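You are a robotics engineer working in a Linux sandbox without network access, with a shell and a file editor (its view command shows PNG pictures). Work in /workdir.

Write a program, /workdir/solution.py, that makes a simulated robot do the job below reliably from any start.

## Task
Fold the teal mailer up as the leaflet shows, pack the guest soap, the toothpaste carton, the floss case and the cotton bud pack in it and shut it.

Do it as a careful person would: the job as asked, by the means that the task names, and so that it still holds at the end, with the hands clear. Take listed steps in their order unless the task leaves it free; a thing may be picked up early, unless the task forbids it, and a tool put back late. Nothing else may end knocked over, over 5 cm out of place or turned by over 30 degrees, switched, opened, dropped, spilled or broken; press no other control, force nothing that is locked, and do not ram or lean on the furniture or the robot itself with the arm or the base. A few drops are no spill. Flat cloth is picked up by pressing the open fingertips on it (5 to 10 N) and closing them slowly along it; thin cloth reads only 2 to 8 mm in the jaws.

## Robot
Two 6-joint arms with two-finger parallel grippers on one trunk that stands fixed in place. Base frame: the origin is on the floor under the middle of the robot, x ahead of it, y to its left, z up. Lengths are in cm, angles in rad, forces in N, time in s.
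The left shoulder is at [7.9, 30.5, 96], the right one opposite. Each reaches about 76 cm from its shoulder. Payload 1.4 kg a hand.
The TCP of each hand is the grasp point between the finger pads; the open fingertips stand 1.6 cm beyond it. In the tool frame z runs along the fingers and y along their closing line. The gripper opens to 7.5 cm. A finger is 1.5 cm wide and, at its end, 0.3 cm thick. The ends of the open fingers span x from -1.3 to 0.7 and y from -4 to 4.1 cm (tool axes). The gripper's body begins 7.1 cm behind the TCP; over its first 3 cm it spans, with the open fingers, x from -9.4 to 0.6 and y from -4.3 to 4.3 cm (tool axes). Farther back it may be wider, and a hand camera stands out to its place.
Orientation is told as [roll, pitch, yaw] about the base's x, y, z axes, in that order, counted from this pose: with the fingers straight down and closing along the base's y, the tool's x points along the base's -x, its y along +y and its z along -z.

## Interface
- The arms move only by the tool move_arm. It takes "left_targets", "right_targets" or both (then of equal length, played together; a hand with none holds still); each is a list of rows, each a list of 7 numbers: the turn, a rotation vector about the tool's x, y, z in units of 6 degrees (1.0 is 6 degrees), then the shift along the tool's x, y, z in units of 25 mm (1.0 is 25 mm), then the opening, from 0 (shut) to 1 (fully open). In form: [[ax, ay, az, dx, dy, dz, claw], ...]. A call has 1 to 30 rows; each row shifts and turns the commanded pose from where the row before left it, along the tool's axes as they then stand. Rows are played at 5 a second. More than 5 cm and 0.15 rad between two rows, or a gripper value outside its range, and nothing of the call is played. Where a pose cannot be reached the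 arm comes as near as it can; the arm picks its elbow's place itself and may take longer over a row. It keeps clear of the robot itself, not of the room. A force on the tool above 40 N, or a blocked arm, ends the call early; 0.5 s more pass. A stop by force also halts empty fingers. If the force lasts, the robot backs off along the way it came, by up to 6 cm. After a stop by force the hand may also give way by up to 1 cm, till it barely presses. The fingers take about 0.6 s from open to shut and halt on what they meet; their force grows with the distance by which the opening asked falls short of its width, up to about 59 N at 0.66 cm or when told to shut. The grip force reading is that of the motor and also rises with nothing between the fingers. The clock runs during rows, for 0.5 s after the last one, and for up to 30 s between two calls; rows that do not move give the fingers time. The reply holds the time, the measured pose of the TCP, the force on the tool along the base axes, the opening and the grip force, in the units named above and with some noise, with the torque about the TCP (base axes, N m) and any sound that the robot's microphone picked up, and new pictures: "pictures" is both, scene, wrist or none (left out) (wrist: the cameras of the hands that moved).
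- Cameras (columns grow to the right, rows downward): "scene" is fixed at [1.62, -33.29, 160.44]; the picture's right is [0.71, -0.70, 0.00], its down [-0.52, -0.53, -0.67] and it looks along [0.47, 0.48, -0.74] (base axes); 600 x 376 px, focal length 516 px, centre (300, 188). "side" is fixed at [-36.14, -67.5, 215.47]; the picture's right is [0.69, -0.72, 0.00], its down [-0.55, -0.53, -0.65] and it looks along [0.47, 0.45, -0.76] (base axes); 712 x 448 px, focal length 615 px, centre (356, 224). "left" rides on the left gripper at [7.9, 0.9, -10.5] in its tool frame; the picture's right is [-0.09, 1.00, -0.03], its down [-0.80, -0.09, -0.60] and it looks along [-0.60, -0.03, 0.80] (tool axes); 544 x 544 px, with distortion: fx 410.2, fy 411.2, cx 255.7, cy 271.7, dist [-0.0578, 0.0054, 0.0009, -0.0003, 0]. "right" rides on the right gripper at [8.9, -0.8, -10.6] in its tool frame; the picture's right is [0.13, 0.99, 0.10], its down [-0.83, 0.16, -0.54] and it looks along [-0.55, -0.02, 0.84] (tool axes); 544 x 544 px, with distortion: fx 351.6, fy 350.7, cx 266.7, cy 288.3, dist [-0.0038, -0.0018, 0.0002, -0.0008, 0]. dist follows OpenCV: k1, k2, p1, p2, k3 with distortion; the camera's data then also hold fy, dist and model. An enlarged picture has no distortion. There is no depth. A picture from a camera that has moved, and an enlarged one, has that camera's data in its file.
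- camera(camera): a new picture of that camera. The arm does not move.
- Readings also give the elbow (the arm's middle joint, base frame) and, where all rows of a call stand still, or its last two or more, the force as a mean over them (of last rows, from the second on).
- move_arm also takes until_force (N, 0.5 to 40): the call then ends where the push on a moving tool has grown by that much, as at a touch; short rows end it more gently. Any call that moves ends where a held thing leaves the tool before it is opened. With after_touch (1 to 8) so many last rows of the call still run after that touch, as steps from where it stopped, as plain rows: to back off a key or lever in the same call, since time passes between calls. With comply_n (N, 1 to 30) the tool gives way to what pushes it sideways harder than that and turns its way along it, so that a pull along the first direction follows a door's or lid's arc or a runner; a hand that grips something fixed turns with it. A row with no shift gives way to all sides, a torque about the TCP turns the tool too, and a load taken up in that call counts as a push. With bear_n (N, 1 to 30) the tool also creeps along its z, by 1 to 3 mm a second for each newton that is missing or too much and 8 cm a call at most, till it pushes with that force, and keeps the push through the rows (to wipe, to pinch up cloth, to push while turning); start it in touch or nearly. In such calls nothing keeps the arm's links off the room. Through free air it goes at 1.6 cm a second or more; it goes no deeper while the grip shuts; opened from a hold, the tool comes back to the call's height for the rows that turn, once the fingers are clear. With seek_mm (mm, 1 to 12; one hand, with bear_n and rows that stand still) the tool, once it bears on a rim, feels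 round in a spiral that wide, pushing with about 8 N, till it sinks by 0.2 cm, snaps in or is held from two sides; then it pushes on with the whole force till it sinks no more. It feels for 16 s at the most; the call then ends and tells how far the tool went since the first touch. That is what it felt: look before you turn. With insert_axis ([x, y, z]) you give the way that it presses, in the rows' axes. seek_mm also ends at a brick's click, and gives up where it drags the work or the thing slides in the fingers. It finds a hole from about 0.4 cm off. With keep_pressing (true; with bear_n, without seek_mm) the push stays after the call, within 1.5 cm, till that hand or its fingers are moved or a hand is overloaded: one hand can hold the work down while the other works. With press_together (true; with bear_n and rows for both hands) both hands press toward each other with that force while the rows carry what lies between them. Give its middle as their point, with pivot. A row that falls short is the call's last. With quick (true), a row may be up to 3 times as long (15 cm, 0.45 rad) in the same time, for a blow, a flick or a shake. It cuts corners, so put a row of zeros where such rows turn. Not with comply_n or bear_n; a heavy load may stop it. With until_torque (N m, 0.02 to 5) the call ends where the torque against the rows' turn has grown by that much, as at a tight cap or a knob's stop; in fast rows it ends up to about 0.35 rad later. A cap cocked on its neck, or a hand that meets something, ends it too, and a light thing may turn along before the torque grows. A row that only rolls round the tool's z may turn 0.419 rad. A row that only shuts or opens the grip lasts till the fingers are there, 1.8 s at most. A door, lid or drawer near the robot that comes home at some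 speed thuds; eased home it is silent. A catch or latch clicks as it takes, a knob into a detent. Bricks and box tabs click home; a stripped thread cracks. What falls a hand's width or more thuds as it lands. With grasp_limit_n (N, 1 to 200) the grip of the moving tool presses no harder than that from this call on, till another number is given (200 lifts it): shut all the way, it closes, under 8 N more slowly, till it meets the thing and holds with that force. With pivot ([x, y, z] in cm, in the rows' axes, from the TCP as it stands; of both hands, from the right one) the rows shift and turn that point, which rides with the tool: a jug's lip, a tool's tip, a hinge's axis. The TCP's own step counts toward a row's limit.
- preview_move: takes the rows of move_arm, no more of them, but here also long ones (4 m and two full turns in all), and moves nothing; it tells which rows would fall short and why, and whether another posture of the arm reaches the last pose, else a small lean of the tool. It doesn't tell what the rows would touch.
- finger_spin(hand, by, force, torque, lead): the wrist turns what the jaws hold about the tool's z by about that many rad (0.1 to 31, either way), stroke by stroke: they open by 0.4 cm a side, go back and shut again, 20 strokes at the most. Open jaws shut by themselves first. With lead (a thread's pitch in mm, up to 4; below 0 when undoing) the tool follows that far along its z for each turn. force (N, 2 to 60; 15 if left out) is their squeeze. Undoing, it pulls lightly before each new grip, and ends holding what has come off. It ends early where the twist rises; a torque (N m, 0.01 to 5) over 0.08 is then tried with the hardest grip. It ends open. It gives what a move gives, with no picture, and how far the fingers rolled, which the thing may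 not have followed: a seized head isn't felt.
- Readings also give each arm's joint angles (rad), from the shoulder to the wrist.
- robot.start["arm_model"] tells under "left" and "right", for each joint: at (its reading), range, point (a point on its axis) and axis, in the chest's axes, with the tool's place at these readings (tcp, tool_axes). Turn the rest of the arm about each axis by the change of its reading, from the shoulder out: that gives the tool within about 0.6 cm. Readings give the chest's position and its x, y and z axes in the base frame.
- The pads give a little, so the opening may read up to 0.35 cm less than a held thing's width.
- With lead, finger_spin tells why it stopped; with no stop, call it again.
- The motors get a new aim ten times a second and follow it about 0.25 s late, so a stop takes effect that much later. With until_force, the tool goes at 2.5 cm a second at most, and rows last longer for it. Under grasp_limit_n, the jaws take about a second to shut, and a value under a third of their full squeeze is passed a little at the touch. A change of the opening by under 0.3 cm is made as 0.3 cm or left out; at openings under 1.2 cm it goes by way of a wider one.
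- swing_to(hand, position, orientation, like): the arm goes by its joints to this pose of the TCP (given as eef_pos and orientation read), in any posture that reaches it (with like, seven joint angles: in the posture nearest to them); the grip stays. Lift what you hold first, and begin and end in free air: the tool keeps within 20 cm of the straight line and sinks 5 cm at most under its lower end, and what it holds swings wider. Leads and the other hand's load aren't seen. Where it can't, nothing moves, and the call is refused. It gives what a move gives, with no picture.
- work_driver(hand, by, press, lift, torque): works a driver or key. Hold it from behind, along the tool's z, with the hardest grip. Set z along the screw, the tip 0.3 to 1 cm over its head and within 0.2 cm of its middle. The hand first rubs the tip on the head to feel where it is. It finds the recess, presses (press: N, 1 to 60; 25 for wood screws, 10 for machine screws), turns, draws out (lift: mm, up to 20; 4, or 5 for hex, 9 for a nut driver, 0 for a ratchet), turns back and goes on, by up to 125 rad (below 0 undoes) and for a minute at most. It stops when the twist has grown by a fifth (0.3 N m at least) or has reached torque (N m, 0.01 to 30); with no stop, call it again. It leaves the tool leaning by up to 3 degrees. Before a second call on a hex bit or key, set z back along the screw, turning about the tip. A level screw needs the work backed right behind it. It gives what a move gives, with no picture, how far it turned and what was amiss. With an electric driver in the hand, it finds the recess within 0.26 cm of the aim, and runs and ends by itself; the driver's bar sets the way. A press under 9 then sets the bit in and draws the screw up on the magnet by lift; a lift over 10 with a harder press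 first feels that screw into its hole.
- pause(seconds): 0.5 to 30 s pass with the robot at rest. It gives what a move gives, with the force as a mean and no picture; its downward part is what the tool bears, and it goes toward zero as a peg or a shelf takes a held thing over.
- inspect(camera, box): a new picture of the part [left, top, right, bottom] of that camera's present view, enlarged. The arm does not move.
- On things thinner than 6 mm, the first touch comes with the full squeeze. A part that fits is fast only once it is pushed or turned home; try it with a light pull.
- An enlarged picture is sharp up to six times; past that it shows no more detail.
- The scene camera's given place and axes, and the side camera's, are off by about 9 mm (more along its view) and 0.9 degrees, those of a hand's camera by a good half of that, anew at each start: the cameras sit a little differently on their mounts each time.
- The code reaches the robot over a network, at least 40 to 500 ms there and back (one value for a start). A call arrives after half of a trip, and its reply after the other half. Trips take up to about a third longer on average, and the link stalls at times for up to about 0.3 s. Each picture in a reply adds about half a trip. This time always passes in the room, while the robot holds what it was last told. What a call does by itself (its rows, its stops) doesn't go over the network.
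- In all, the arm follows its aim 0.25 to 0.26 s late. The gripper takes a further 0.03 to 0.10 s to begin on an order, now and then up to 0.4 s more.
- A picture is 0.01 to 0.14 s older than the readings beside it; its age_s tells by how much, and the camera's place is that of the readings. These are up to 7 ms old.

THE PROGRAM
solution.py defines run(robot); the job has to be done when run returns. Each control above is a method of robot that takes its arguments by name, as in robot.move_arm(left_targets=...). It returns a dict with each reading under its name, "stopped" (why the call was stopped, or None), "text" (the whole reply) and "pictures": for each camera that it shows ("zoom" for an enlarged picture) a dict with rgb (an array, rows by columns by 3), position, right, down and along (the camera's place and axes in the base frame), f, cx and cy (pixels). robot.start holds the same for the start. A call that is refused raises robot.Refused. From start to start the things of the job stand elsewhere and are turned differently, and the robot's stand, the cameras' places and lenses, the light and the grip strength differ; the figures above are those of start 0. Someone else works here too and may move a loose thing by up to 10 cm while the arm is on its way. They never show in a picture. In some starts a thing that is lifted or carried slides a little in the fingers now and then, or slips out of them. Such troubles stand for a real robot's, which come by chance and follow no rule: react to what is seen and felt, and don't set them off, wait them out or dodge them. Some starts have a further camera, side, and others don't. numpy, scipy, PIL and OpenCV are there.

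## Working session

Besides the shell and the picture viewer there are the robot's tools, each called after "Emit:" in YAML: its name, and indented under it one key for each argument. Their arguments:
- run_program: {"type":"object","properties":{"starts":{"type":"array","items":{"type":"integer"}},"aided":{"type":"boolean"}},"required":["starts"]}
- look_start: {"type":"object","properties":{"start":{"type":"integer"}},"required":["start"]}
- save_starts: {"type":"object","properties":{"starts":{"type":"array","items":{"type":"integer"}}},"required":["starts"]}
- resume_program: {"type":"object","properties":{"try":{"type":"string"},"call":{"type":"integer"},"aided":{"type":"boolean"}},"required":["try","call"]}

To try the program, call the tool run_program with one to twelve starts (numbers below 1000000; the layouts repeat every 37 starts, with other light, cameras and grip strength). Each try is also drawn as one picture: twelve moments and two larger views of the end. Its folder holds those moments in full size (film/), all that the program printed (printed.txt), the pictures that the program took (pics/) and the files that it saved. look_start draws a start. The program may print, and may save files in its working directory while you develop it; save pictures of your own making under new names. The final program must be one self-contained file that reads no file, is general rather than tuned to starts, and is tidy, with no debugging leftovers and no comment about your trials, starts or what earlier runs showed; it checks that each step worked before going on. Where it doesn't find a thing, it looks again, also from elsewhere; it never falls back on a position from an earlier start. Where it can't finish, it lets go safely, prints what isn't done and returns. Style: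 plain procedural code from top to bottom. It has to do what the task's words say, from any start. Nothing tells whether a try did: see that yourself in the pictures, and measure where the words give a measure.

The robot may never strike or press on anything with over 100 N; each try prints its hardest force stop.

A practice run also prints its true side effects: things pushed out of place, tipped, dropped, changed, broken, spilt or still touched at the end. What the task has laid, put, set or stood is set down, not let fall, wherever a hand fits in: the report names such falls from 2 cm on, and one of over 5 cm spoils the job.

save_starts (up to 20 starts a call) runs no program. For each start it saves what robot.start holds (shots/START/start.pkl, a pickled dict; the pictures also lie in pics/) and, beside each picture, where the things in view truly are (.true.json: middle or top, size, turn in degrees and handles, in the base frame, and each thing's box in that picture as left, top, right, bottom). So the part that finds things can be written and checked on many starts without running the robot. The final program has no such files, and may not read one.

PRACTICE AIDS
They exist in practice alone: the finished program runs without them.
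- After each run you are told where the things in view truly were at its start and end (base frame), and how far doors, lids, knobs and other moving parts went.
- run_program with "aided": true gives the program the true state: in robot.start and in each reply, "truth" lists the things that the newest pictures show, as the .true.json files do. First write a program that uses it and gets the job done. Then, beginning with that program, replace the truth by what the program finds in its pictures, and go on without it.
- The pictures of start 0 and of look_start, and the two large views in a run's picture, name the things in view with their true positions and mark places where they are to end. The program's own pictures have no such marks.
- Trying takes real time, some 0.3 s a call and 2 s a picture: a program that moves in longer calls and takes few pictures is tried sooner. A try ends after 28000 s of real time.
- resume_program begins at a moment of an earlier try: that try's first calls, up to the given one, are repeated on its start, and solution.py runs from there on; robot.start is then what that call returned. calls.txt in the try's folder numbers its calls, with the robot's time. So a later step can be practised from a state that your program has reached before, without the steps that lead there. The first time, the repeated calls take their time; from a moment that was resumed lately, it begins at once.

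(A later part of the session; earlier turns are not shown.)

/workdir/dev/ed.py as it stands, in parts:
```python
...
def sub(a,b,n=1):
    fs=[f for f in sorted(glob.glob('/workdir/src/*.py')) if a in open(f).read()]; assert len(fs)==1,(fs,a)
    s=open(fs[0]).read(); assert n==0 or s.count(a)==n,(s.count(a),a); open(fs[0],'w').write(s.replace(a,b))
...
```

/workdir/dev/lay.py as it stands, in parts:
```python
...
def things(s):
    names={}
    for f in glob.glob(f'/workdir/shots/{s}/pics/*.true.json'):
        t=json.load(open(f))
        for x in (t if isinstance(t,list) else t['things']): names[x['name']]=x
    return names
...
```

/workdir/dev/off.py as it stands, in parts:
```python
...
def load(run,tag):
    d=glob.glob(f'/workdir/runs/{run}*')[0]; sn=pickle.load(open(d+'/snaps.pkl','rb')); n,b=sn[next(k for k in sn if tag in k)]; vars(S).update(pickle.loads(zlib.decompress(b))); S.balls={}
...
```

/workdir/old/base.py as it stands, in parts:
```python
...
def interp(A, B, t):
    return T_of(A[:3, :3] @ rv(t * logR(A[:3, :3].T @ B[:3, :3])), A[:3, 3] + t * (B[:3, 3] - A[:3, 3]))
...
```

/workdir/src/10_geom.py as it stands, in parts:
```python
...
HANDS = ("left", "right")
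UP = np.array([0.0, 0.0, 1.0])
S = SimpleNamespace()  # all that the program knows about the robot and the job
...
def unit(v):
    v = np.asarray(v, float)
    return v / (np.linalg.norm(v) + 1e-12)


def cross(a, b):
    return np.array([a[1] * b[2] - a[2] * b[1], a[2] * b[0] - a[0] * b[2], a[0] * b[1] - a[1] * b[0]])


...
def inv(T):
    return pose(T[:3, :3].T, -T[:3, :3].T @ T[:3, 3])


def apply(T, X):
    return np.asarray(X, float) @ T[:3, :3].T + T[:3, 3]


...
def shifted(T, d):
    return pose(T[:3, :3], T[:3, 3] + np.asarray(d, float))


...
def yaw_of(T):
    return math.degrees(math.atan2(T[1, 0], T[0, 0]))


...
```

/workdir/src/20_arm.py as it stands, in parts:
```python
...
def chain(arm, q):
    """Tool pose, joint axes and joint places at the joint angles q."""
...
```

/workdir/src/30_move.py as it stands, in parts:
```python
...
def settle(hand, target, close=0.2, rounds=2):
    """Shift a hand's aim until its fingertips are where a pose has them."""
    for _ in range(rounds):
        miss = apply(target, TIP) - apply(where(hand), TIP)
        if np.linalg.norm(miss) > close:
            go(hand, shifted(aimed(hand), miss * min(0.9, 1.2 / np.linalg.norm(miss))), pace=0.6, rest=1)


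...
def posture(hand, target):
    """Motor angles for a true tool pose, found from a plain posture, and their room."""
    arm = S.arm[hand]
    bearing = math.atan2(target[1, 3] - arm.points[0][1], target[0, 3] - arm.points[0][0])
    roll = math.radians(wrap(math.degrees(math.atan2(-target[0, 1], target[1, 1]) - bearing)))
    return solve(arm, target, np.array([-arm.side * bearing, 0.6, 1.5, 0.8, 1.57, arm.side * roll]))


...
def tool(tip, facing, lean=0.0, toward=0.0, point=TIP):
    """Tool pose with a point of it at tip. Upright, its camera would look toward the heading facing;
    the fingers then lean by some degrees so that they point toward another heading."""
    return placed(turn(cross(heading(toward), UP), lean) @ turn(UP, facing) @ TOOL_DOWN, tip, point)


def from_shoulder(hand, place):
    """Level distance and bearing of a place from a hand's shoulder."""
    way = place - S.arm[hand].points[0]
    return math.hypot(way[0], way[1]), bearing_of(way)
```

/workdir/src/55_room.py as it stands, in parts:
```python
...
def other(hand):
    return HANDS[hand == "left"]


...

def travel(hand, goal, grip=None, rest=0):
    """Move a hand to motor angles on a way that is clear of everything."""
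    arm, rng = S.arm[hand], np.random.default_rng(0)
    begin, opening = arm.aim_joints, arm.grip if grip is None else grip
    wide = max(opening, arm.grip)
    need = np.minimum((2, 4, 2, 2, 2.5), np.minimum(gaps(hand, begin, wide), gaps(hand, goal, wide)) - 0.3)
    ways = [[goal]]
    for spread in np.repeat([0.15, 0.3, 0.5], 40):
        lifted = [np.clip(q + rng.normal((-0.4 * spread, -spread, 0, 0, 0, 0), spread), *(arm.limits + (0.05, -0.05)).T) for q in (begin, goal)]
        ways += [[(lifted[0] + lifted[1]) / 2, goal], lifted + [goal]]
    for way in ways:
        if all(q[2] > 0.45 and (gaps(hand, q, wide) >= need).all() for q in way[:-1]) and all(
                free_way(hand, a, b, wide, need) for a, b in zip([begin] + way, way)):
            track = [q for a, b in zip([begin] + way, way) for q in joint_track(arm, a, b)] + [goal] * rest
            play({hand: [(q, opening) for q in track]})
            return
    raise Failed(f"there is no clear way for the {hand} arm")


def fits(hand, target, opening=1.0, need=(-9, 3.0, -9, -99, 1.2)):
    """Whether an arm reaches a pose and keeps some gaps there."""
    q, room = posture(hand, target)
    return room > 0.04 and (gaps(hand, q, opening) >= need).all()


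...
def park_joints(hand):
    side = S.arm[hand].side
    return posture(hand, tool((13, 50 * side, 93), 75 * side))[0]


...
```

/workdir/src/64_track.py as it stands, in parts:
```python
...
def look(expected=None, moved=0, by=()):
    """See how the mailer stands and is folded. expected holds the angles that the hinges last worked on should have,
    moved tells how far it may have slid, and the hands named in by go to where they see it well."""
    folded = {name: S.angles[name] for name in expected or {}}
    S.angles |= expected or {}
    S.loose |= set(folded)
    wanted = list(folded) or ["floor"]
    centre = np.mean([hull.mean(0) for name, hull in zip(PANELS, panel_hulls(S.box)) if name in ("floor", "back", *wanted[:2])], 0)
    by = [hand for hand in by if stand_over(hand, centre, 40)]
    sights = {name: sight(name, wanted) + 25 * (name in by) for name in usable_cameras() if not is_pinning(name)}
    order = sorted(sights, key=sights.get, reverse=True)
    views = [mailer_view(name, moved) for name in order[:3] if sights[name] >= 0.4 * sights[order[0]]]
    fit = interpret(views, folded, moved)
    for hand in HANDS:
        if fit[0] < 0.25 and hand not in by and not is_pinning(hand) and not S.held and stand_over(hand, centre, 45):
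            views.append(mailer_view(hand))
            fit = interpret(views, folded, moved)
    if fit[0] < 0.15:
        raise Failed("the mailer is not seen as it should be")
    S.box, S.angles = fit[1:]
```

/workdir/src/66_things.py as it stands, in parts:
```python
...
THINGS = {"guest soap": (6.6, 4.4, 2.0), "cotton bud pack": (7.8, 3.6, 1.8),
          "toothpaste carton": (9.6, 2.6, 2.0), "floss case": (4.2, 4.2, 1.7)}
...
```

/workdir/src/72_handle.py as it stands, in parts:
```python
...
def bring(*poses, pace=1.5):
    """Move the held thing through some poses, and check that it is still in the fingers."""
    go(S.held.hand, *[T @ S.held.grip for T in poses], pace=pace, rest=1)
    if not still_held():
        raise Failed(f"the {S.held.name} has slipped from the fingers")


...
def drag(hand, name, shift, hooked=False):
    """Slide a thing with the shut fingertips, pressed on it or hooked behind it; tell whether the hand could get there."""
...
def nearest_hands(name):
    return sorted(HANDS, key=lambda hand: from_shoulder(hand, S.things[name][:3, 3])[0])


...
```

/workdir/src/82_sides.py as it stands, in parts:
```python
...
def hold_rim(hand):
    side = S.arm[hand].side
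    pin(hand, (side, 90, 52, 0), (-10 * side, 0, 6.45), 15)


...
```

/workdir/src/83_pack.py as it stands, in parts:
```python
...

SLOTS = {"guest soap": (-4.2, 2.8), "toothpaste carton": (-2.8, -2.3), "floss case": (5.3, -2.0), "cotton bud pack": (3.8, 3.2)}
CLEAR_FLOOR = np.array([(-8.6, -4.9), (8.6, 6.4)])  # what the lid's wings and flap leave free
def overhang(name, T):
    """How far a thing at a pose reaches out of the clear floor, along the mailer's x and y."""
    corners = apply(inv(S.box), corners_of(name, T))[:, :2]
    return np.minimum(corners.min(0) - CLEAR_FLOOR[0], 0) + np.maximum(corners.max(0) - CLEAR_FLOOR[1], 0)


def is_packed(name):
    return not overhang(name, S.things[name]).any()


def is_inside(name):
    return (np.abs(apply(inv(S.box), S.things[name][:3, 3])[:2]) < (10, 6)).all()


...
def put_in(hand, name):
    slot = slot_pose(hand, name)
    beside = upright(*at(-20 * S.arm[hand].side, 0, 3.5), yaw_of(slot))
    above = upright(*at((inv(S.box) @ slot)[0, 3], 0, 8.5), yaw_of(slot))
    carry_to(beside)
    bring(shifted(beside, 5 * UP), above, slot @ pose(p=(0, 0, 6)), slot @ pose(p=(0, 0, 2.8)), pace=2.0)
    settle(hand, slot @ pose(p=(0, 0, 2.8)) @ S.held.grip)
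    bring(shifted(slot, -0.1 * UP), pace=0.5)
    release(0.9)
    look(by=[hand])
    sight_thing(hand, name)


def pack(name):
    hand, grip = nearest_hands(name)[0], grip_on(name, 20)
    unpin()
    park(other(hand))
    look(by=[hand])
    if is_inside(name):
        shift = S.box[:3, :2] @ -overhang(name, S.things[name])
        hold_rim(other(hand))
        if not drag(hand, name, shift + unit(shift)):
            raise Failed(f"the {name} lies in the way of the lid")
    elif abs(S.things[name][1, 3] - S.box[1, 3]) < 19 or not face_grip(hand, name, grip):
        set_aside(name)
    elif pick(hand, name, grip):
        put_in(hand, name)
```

```bash
cd /workdir && cat dev/ed.py dev/off.py && cat src/70_touch.py && ls runs | tail -15
```

```text
import glob
def sub(a,b,n=1):
    fs=[f for f in sorted(glob.glob('/workdir/src/*.py')) if a in open(f).read()]; assert len(fs)==1,(fs,a)
    s=open(fs[0]).read(); assert n==0 or s.count(a)==n,(s.count(a),a); open(fs[0],'w').write(s.replace(a,b))
def redef(name,text):
    import re
    for f in sorted(glob.glob('/workdir/src/[0-8]*.py')):
        s=open(f).read(); m=re.search(r'^def '+name+r'\(.*?(?=\n\n\n|\Z)',s,re.S|re.M)
        if m: open(f,'w').write(s[:m.start()]+text.strip('\n')+s[m.end():] if text.strip() else s[:m.start()]+s[m.end()+3:]); return
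    raise KeyError(name)
import sys,glob,pickle,zlib,itertools
RESUME=STOP=None
exec(''.join(open(f).read() for f in sorted(glob.glob('/workdir/src/*.py'))))
def load(run,tag):
    d=glob.glob(f'/workdir/runs/{run}*')[0]; sn=pickle.load(open(d+'/snaps.pkl','rb')); n,b=sn[next(k for k in sn if tag in k)]; vars(S).update(pickle.loads(zlib.decompress(b))); S.balls={}
def score(hand,T,states,skip=('floor',),grip=0.0,mate=None):
    q,room=posture(hand,T)
    if room<0: return -9,room,''
    b=arm_balls(hand,q,grip); best=(99,'')
    nf=2*len(FINGER_BALLS)
    for a in states:
        P_=panel_poses(S.box,a)
        g=panel_gaps(b[:-6],{k:v for k,v in P_.items() if k not in skip}); g.update({k+'*':v for k,v in panel_gaps(b[nf:-6],{k:v for k,v in P_.items() if k in skip}).items()})
        k=min(g,key=g.get)
        if g[k]<best[0]: best=(g[k],k)
    t=(b[nf:,2]-b[nf:,3]).min()-S.table
    if t<best[0]: best=(t,'table')
    t=body_gap(hand,q,grip)
    if t<best[0]: best=(t,'trunk')
    if mate is not None:
        t=min(ball_gap(b,m) for m in mate)
        if t<best[0]: best=(t,'mate')
    return best[0],room,best[1]
def search(hand,tips,states,skip=('floor',),facings=range(0,360,20),leans=(0,15,25,35,45),towards=range(0,360,30),top=8,**k):
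    out=[]
    for tip in tips:
        for f in facings:
            for l in leans:
                for t in (towards if l else (0,)):
                    g,room,w=score(hand,mt(*tip,f,l,t),states,skip,**k)
                    if room>0.15: out.append((round(float(g),1),round(float(room),2),w,tip,f,l,t))
    out.sort(reverse=True)
    for o in out[:top]: print(o)
def mates(hand,poses,grip=0.0): return [arm_balls(hand,posture(hand,T)[0],grip) for T in poses]
def sc(hand,T,states,**k):
    g,r,w=score(hand,T,states,**k); return f'{g:.1f}/{r:.2f}/{w}'
# ---------------------------------------------------------------- working on the mailer with a fingertip

CREASE_MOMENT = 1.0  # N cm that a centimetre of crease resists with


def at(x, y, z):
    """The point at x, y of the mailer's frame and z above the table."""
    return apply(S.box, (x, y, z - HALF))


def stance(side, facing, lean=0.0, toward=0.0):
    """A tool's axes, with the headings counted in the mailer's frame; mirrored for side -1."""
    return S.box[:3, :3] @ tool((0, 0, 0), 90 + side * (facing - 90), lean, 90 + side * (toward - 90))[:3, :3]


def flat_on(hand, place, push, lean):
    """A tool's axes with the flat of its fingers toward a push, leaning into it."""
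    toward = bearing_of(push)
    return tool(place, toward + 90 * np.sign(wrap(bearing_of(place - S.arm[hand].points[0]) - toward)), lean, toward)[:3, :3]


def tip_of(hand, point=TIP):
    return apply(where(hand), point)


def hinge_of(name, along=0.0, **angles):
    """A place on a panel's crease and the directions about it, with some hinges at other angles than now."""
    panel = PANELS[name]
    parent, axis = panel_poses(S.box, S.angles | angles)[panel.parent], np.abs(cross(UP, panel.way))
    return SimpleNamespace(centre=apply(parent, panel.crease + along * axis), flat=parent[:3, :3] @ panel.way, normal=parent[:3, 2],
                           length=((panel.outline - panel.crease[:2]) @ panel.way[:2]).max(),
                           moment=CREASE_MOMENT * np.ptp(panel.outline @ axis[:2]))


def outward(hinge, angle):
    return math.cos(math.radians(angle)) * hinge.flat + math.sin(math.radians(angle)) * hinge.normal


def spot(hinge, angle, radius, inside=-0.35):
    return hinge.centre + radius * outward(hinge, angle) + inside * outward(hinge, angle + 90)


def polar(hinge, place):
    a, b = (place - hinge.centre) @ hinge.flat, (place - hinge.centre) @ hinge.normal
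    return math.hypot(a, b), (math.degrees(math.atan2(b, a)) + 90) % 360 - 90


def swung(hinge, angle):
    return pose(p=hinge.centre) @ pose(turn(cross(hinge.flat, hinge.normal), angle)) @ pose(p=-hinge.centre)


def sprung(angle):
    """The angle at which a crease comes to rest after it was folded so far."""
    return max(0.0, 0.58 * (angle - 13))


def span(begin, end, step=12.0):
    return np.linspace(begin, end, 1 + max(1, math.ceil(abs(end - begin) / step)))[1:]


def pin(hand, axes, place, force):
    """Hold the mailer down with shut fingertips, in a stance and at a place in its frame."""
    for _ in range(3):
        if is_pinning(hand) and np.linalg.norm((tip_of(hand) - at(*place))[:2]) < 2.5:
            return
        unpin()
        park(other(hand))
        T = placed(stance(*axes), at(*place))
        reach(hand, shifted(T, UP), 0.0)
        go(hand, T, bearing_on(hand, T, -force * UP), pace=0.8)
        S.pin = SimpleNamespace(hand=hand, pose=T, force=force)
        look()


def braced(push):
    """The aim of the pinning hand that takes its share of a sideways push."""
    return bearing_on(S.pin.hand, S.pin.pose, -S.pin.force * UP - 0.5 * push * (1, 1, 0))


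def unpin():
    if S.pin:
        hand, force, T, S.pin = S.pin.hand, S.pin.force, where(S.pin.hand), None
        if force:
            go(hand, bearing_on(hand, T, -0.6 * force * UP), bearing_on(hand, T, -4 * UP), shifted(T, 1.5 * UP), pace=3.5)
            withdraw(hand, 5)
        else:
            let_go(hand, 0.35)


def prise(hand, hinge, length, push, top, creases=1):
    """Press a pad against a flat panel's edge, lift it by friction and turn it on to the angle top; tell how far it came."""
    R = flat_on(hand, spot(hinge, 0, length), -hinge.flat, 11)
    pad = np.array([TIP[0], 2.3 * np.sign(R[:, 1] @ hinge.flat), TIP[2]])

    def aim(place, force):
        return bearing_on(hand, placed(R, place, pad), force, pad)

    edge = spot(hinge, 0, length, -HALF)
    reach(hand, placed(R, edge + 1.3 * hinge.flat + UP, pad), 0.6, 3)
    go(hand, aim(edge + 1.3 * hinge.flat, -3 * UP), aim(edge, -3 * UP - 3 * hinge.flat), pace=0.4, rest=1)
    length = min(length + 0.3, polar(hinge, tip_of(hand, pad))[0])
    follow({hand: [aim(spot(hinge, 0, length, -HALF), -3 * UP - push * hinge.flat)], S.pin.hand: [braced(-push * hinge.flat)]}, pace=0.6)
    angle, extra, held = 0.0, 0.0, True
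    for _ in range(30):
        step = 4 if angle < 20 else 7
        lift = hinge.moment / length * np.interp(angle / creases, (0, 13, 25), (0.6, 1.35, 1.1))
        press = min(push, 3 + lift / math.tan(math.radians(max(1, angle - 12))))
        go(hand, aim(spot(hinge, angle + step, length, 0), (lift + extra) * outward(hinge, angle + 90) - press * outward(hinge, angle + step / 2)), pace=0.06 * step)
        before, (radius, angle) = angle, polar(hinge, tip_of(hand, pad))
        held = radius > 0.9 * length - 0.6 and angle < before + 25
        extra += np.clip(0.15 * (step - 0.5 - (angle - before)), -0.8, 0.6) * 6 / length
        if angle > top or not held:
            break
    lowered = [aim(spot(hinge, a, length, 0), -outward(hinge, a)) for a in span(angle, 0.4 * angle)] if held else []
    follow({hand: lowered + [placed(R, spot(hinge, 0.4 * angle, length, 0) + 1.5 * hinge.flat + UP, pad)],
            S.pin.hand: [braced(0 * UP)]}, pace=0.8)
    withdraw(hand, 3)
    return angle if held else before


def pushing(hand, hinge, R, angle, radius, share, inside=-0.35, steep=0.0):
    """The aim of a fingertip that bears on a panel's outer face with a share of what its crease resists with."""
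    place = spot(hinge, angle, radius, inside)
    r, a = polar(hinge, place)
    return bearing_on(hand, placed(R, place), share * hinge.moment / r * (outward(hinge, a + 90) - steep * outward(hinge, a)))


def pushed_angle(hand, hinge, inside=-0.35):
    radius, angle = polar(hinge, tip_of(hand))
    return angle - math.degrees(math.asin(np.clip(inside / radius, -1, 1)))


def slip_under(hand, hinge, R, angle, length):
    """Slide the shut fingertips under a panel's raised edge."""
    height = max(0.0, (length - 2) * math.sin(math.radians(angle)) - 1.0)
    edge, down = length * math.cos(math.radians(angle)), 2.5 * (height == 0) * UP
    reach(hand, placed(R, spot(hinge, 0, edge + 1.4, height + 1)), 0.0, 2)
    go(hand, *[bearing_on(hand, placed(R, spot(hinge, 0, r, height)), -down) for r in (edge + 1.4, edge - 1.6)], pace=0.5)


def press_on(hand, hinge, R, goal, radius, share, most, seconds):
    """Bear harder on a panel until it has come to an angle, and keep it there while the crease sets."""
    for _ in range(24):
        now = pushed_angle(hand, hinge)
        if seconds <= 0 or polar(hinge, tip_of(hand))[0] < 0.6 * radius:
            break
        if now > goal + 1.5 or now < goal - 1.5 and share < most:
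            share = min(most, share + np.sign(goal - now) * np.clip(0.06 * abs(goal - now), 0.25, 0.6))
            go(hand, pushing(hand, hinge, R, np.clip(now, goal - 12, goal), radius, share, steep=0.25), pace=0.7, rest=1)
        if now > goal - 1.5 or share >= most:
            call("pause", seconds=2)
            seconds -= 2.5


079_start18
080_start18
081_start18
082_start10
082_start12
082_start13
082_start15
082_start18
082_start3
082_start37
082_start38
082_start41
082_start6
082_start7
082_start8
```

```bash
cd /workdir && cp -r src old/src_082 && cat > /tmp/t1.py <<'E'
exec(open('/workdir/dev/off.py').read())
load('082_start15','pack the cotton bud pack#2')
for hand in HANDS:
    arm=S.arm[hand]
    for q in (park_joints(hand), arm.aim_joints, np.array([0,-0.6,1.6,1.4,1.57,0])):
        T,axes,points=chain(arm,q)
        print(hand,q.round(2),(points[4]-points[0])@cross(axes[1],UP), np.hypot(*(points[4]-points[0])[:2]),np.hypot(*(points[5]-points[0])[:2]), axes[1].round(2))
print({n:(apply(inv(S.box),T[:3,3]).round(1),round(yaw_of(inv(S.box)@T)),overhang(n,T).round(2)) for n,T in S.things.items()})
print(S.angles, S.box)
E
python3 /tmp/t1.py
```

```text
left [-1.27 -0.08  2.03  1.15  1.56  0.05] 29.085497033555484 29.08549704813469 25.267221698064937 [-0.95  0.3   0.  ]
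left [0.67 0.38 1.27 1.26 1.55 0.04] 42.22874855929874 42.22874856936252 39.214114827820424 [0.62 0.78 0.  ]
left [ 0.   -0.6   1.6   1.4   1.57  0.  ] 12.37886012100089 12.378860155200375 11.844851007728874 [0. 1. 0.]
right [-1.2  -0.04  2.02  1.24  1.61  0.16] 29.144697295451493 29.144697375678376 24.95189498469557 [0.93 0.36 0.  ]
right [-1.2  -0.04  2.02  1.24  1.61  0.16] 29.144697295451493 29.144697375678376 24.951894984695564 [0.93 0.36 0.  ]
right [ 0.   -0.6   1.6   1.4   1.57  0.  ] 12.384566505996599 12.38456669473895 11.851523517259787 [0. 1. 0.]
{'guest soap': (array([-4.4,  1.9, -0.2]), -179, array([0., 0.])), 'cotton bud pack': (array([ 5.2,  3.9, -0.2]), 0, array([0.49, 0.  ])), 'toothpaste carton': (array([-2.5, -2.2, -0.2]), 0, array([0., 0.])), 'floss case': (array([ 4.7, -1.5, -0.2]), 180, array([0., 0.]))}
{'floor': 0.0, 'front': np.float64(89.3485644475098), 'back': np.float64(89.17527066244358), 'lid': np.float64(-22.07425395147466), 'flap': np.float64(76.76846967038428), 'right front ear': np.float64(89.77108270856547), 'right back ear': np.float64(89.9623373720975), 'right outer': np.float64(88.70234126102339), 'right rim': np.float64(90.11369573137667), 'right inner': np.float64(90.3142414591861), 'right wing': np.float64(-0.3153530028947022), 'left front ear': np.float64(89.9841583547587), 'left back ear': np.float64(90.03190504583571), 'left outer': np.float64(89.22541969885866), 'left rim': np.float64(88.7951344227875), 'left inner': np.float64(89.10197290134656), 'left wing': np.float64(-1.3228093610615264)} [[ 0.08  1.    0.   43.18]
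 [-1.    0.08  0.    0.76]
 [ 0.    0.    1.   73.49]
 [ 0.    0.    0.    1.  ]]
```

```bash
cd /workdir && cat dev/pk.py; python3 dev/pk.py '082*'
```

```text
"""pk.py GLOB: true and seen places of packed things in the mailer's frame"""
exec(open('/workdir/dev/cs.py').read().split("\nif __name")[0])
for d in sorted(glob.glob(f'/workdir/runs/{sys.argv[1]}')):
    L=pickle.load(open(d+'/log.pkl','rb')); sn=pickle.load(open(d+'/snaps.pkl','rb'))
    k=[k for k in sn if 'wing' in k]
    if not k: continue
    n=sn[k[0]][0]; tr={}
    for e in L:
        if e['n']<=n: tr|={x['name']:x for x in e['reply'].get('truth') or []}
    vars(S).update(pickle.loads(zlib.decompress(sn[k[0]][1]))); m=tr['teal mailer']; B=upright(*m['centre'],m['yaw']); out=[]
    for name in SLOTS:
        x=tr[name]; p=apply(inv(B),x['centre']); kk=[k for k in sn if 'pack the '+name in k][-1]; st=pickle.loads(zlib.decompress(sn[kk][1]))
        out.append(f"{name.split()[1]}{'L' if st['things'][name][1,3]>0 else 'R'} {np.round(p[:2]-SLOTS[name],1)}{'^' if p[2]>1.6 else ''} {math.remainder(x['yaw']-m['yaw'],90):.0f} e{np.round(apply(inv(S.box),S.things[name][:3,3])[:2]-p[:2],1)}")
    print(d.split('start')[1],' | '.join(out))
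10 soapL [-0.4 -0.2] 1 e[ 0.2 -0.4] | cartonR [-0.2  0.3] -1 e[-0.2  0.1] | caseR [-0.3 -0.1] 4 e[-0.2  0.5] | budL [-0.   0.2] -3 e[0.4 0.5]
12 soapR [-0.1 -0.2] 0 e[-0.2 -0.7] | cartonL [-0.   0.2] 1 e[-0. -0.] | caseR [0.1 0.8] 0 e[-0.7 -0.4] | budL [0.4 0.3] 0 e[0.1 0.4]
13 soapL [-0.3  0. ] 2 e[-1.2 -0.8] | cartonR [0.  0.5] -1 e[-1.2 -0.1] | caseR [0.1 1.4] 0 e[-1.8 -0.2] | budR [0.6 0.3] -1 e[-0.9  0.8]
15 soapR [-0.5 -0.3] 1 e[-0.4 -0.8] | cartonL [0.1 0.2] 1 e[-0.2 -0.2] | caseR [0.1 1.4] -0 e[-1.2 -0.6] | budR [0.8 0.2]^ 0 e[-0.1  0.8]
18 soapR [-0.3 -0.1] 1 e[ 0.4 -0.3] | cartonL [0.1 0.5] 2 e[0.2 0.1] | caseR [ 0.3 -0.1] 5 e[-0.5  1. ] | budL [0.1 0.2] 1 e[0.2 0.5]
3 soapL [-0.1 -0.3] 0 e[-0.1 -0.4] | cartonR [-0.   0.1] -2 e[-0.1  0.1] | caseR [-0.3  0. ] 5 e[-0.3  0.3] | budL [-0.   0.3] 2 e[0.1 0.4]
37 soapL [0.1 0. ] -1 e[ 0.2 -1.1] | cartonL [0.  0.7] 1 e[ 0.3 -0.6] | caseL [0.2 1.3] -1 e[ 0.7 -0.8] | budR [-0.3  0.3] 0 e[-0.2 -0.1]
38 soapL [-0.2  0.1] 3 e[ 0.1 -0.4] | cartonR [0.  0.6] -1 e[-0.1 -0.1] | caseR [-0.1 -0.1] 7 e[-0.5  0.5] | budL [-0.1  0.1] 2 e[0.2 0.3]
41 soapL [-0.   0.3] 0 e[ 0.3 -1.1] | cartonL [0.1 0.7] 0 e[ 0.4 -0.4] | caseR [-0.7  0.1] 0 e[0.1 0.4] | budR [-0.8  0.3] -1 e[ 0.  -0.1]
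6 soapR [-0.1  0.1] 0 e[ 0.4 -0.4] | cartonL [-0.2  0.6] 1 e[0.7 0.5] | caseL [ 0.1 -0.4] 2 e[0.3 1.6] | budR [-0.3  0. ] 0 e[0.  0.4]
7 soapL [0.2 0.1] 1 e[ 0.4 -0.8] | cartonL [0.1 0.7] 0 e[ 0.4 -0.3] | caseR [-0.9  1.2] -1 e[ 0.4 -0.6] | budR [-0.3  0.2] -2 e[-0.   0.2]
8 soapR [ 0.2 -0.1] 0 e[ 0.2 -1.3] | cartonL [-0.2  0.3] 0 e[ 0.3 -0.5] | caseL [-0.2 -0.9] -1 e[0.5 1.3] | budR [0.  0.2] -2 e[-0.1  0.3]
```

```bash
cd /workdir && cat > /tmp/e1.py <<'E'
exec(open('/workdir/dev/ed.py').read())
sub('''def travel(hand, goal, grip=None, rest=0):''','''def is_plain(arm, q):
    """Whether the elbow is bent and the wrist well out from the shoulder, so that the robot keeps to this posture."""
    _, axes, points = chain(arm, q)
    return q[2] > 0.45 and (points[4] - points[0]) @ cross(axes[1], UP) > 16


def travel(hand, goal, grip=None, rest=0):''')
sub("if all(q[2] > 0.45 and (gaps","if all(is_plain(arm, q) and (gaps")
sub('''    S.box, S.angles = fit[1:]
''','''    S.things |= {name: fit[1] @ inv(S.box) @ T for name, T in S.things.items() if S.latched and is_inside(name)}
    S.box, S.angles = fit[1:]
''')
sub('''def is_packed(name):
    return not overhang(name, S.things[name]).any()''','''def is_packed(name):
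    return np.abs(overhang(name, S.things[name])).max() <= 0.3 * min(3, S.tried.count(name))''')
sub('''        hold_rim(other(hand))
        if not drag(hand, name, shift + unit(shift)):''','''        S.tried.append(name)
        hold_rim(other(hand))
        if not drag(hand, name, shift + unit(shift)):''')
sub('''    bring(shifted(slot, -0.1 * UP), pace=0.5)
''','''    bring(shifted(slot, -0.1 * UP), pace=0.5)
    settle(hand, slot @ S.held.grip, 0.3, 1)
''')
sub('"floss case": (5.3, -2.0)','"floss case": (5.2, -2.2)')
E
python3 /tmp/e1.py; cat > /tmp/t2.py <<'E'
exec(open('/workdir/dev/off.py').read())
for run in ('082_start15','082_start13'):
  load(run,'pack the cotton bud pack#2')
  T0=dict(S.things)
  for name in SLOTS:
    for sh in ((-1.5,0),(1.5,0),(0,1.5),(0,-1.5)):
        S.things=dict(T0)
        hand=nearest_hands(name)[0]
        shift=S.box[:3,:2]@sh
        size, T, way = np.array(THINGS[name]), S.things[name], unit(shift)
        edge = (size / 2 / (np.abs(way @ T[:3, :3]) + 1e-6)).min()
        out=[]
        for behind in (edge - 0.8, 0, -0.6):
            place = T[:3, 3] - behind * way + size[2] * UP
            radius, bearing = from_shoulder(hand, place)
            r=''
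            for lean,tw in ((np.interp(radius, (40, 68), (0, 50)), bearing),(20,yaw_of(S.box)+90),(30,yaw_of(S.box)+90)):
                for facing in (0,90,-90):
                    path = [tool(p, bearing + facing, lean,tw) for p in (place, place + shift)]
                    r+='%d'%all(fits(hand, P, 0.0, (0, -9, -9, -99, 1.2)) for P in path + [shifted(path[0], 2.5 * UP)])
                r+=' '
            out.append(r)
        print(run,name,hand,sh,out)
E
python3 /tmp/t2.py; grep -n "def hold_rim" -A12 src/*.py
```

```text
082_start15 guest soap left (-1.5, 0) ['001 000 110 ', '001 000 100 ', '001 000 100 ']
082_start15 guest soap left (1.5, 0) ['000 000 100 ', '001 000 110 ', '001 000 110 ']
082_start15 guest soap left (0, 1.5) ['001 000 110 ', '000 000 110 ', '000 000 110 ']
082_start15 guest soap left (0, -1.5) ['001 000 110 ', '001 000 110 ', '001 010 110 ']
082_start15 toothpaste carton left (-1.5, 0) ['100 110 010 ', '000 110 100 ', '000 110 100 ']
082_start15 toothpaste carton left (1.5, 0) ['001 100 100 ', '000 110 100 ', '000 110 100 ']
082_start15 toothpaste carton left (0, 1.5) ['000 110 000 ', '000 110 100 ', '001 110 110 ']
082_start15 toothpaste carton left (0, -1.5) ['000 110 000 ', '000 000 000 ', '000 000 000 ']
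082_start15 floss case right (-1.5, 0) ['010 100 100 ', '010 101 101 ', '010 101 101 ']
082_start15 floss case right (1.5, 0) ['010 101 101 ', '010 100 100 ', '010 100 100 ']
082_start15 floss case right (0, 1.5) ['000 101 000 ', '010 101 101 ', '010 001 101 ']
082_start15 floss case right (0, -1.5) ['000 101 101 ', '000 100 000 ', '000 000 000 ']
082_start15 cotton bud pack right (-1.5, 0) ['000 010 000 ', '000 010 001 ', '000 010 001 ']
082_start15 cotton bud pack right (1.5, 0) ['010 010 001 ', '000 010 000 ', '000 010 000 ']
082_start15 cotton bud pack right (0, 1.5) ['000 010 001 ', '000 000 000 ', '000 000 000 ']
082_start15 cotton bud pack right (0, -1.5) ['000 010 000 ', '000 010 001 ', '000 010 101 ']
082_start13 guest soap left (-1.5, 0) ['001 000 110 ', '001 001 110 ', '001 001 100 ']
082_start13 guest soap left (1.5, 0) ['000 001 100 ', '001 001 110 ', '001 001 110 ']
082_start13 guest soap left (0, 1.5) ['000 000 110 ', '000 001 110 ', '000 001 010 ']
082_start13 guest soap left (0, -1.5) ['000 001 110 ', '001 000 110 ', '001 000 110 ']
082_start13 toothpaste carton left (-1.5, 0) ['001 110 110 ', '001 110 110 ', '001 110 110 ']
082_start13 toothpaste carton left (1.5, 0) ['001 100 100 ', '001 110 110 ', '001 110 110 ']
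082_start13 toothpaste carton left (0, 1.5) ['000 110 110 ', '001 110 110 ', '001 110 110 ']
082_start13 toothpaste carton left (0, -1.5) ['000 110 000 ', '000 110 000 ', '000 000 000 ']
082_start13 floss case right (-1.5, 0) ['010 100 100 ', '010 101 101 ', '010 101 101 ']
082_start13 floss case right (1.5, 0) ['010 101 101 ', '010 100 100 ', '010 100 100 ']
082_start13 floss case right (0, 1.5) ['000 101 000 ', '010 001 101 ', '010 000 101 ']
082_start13 floss case right (0, -1.5) ['000 001 101 ', '000 101 000 ', '000 000 000 ']
082_start13 cotton bud pack right (-1.5, 0) ['000 010 000 ', '000 010 001 ', '000 010 001 ']
082_start13 cotton bud pack right (1.5, 0) ['010 010 001 ', '000 010 000 ', '000 010 000 ']
082_start13 cotton bud pack right (0, 1.5) ['000 010 001 ', '000 000 000 ', '000 000 000 ']
082_start13 cotton bud pack right (0, -1.5) ['000 010 000 ', '000 010 001 ', '010 000 101 ']
src/82_sides.py:137:def hold_rim(hand):
src/82_sides.py-138-    side = S.arm[hand].side
src/82_sides.py-139-    pin(hand, (side, 90, 52, 0), (-10 * side, 0, 6.45), 15)
src/82_sides.py-140-
src/82_sides.py-141-
src/82_sides.py-142-def press_rim(hand):
src/82_sides.py-143-    side = -S.arm[hand].side
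src/82_sides.py-144-    T = placed(stance(side, 180, 20, 90), at(9.7 * side, 0, 6.6))
src/82_sides.py-145-    reach(hand, shifted(T, UP), 0.0, 2)
src/82_sides.py-146-    go(hand, T, bearing_on(hand, T, -4 * UP), pace=0.5, rest=1)
src/82_sides.py-147-    go(hand, bearing_on(hand, T, -12 * UP), bearing_on(hand, T, -25 * UP), pace=0.7, rest=1)
src/82_sides.py-148-    go(hand, bearing_on(hand, T, -10 * UP), T, shifted(T, 3 * UP), pace=1)
src/82_sides.py-149-
```

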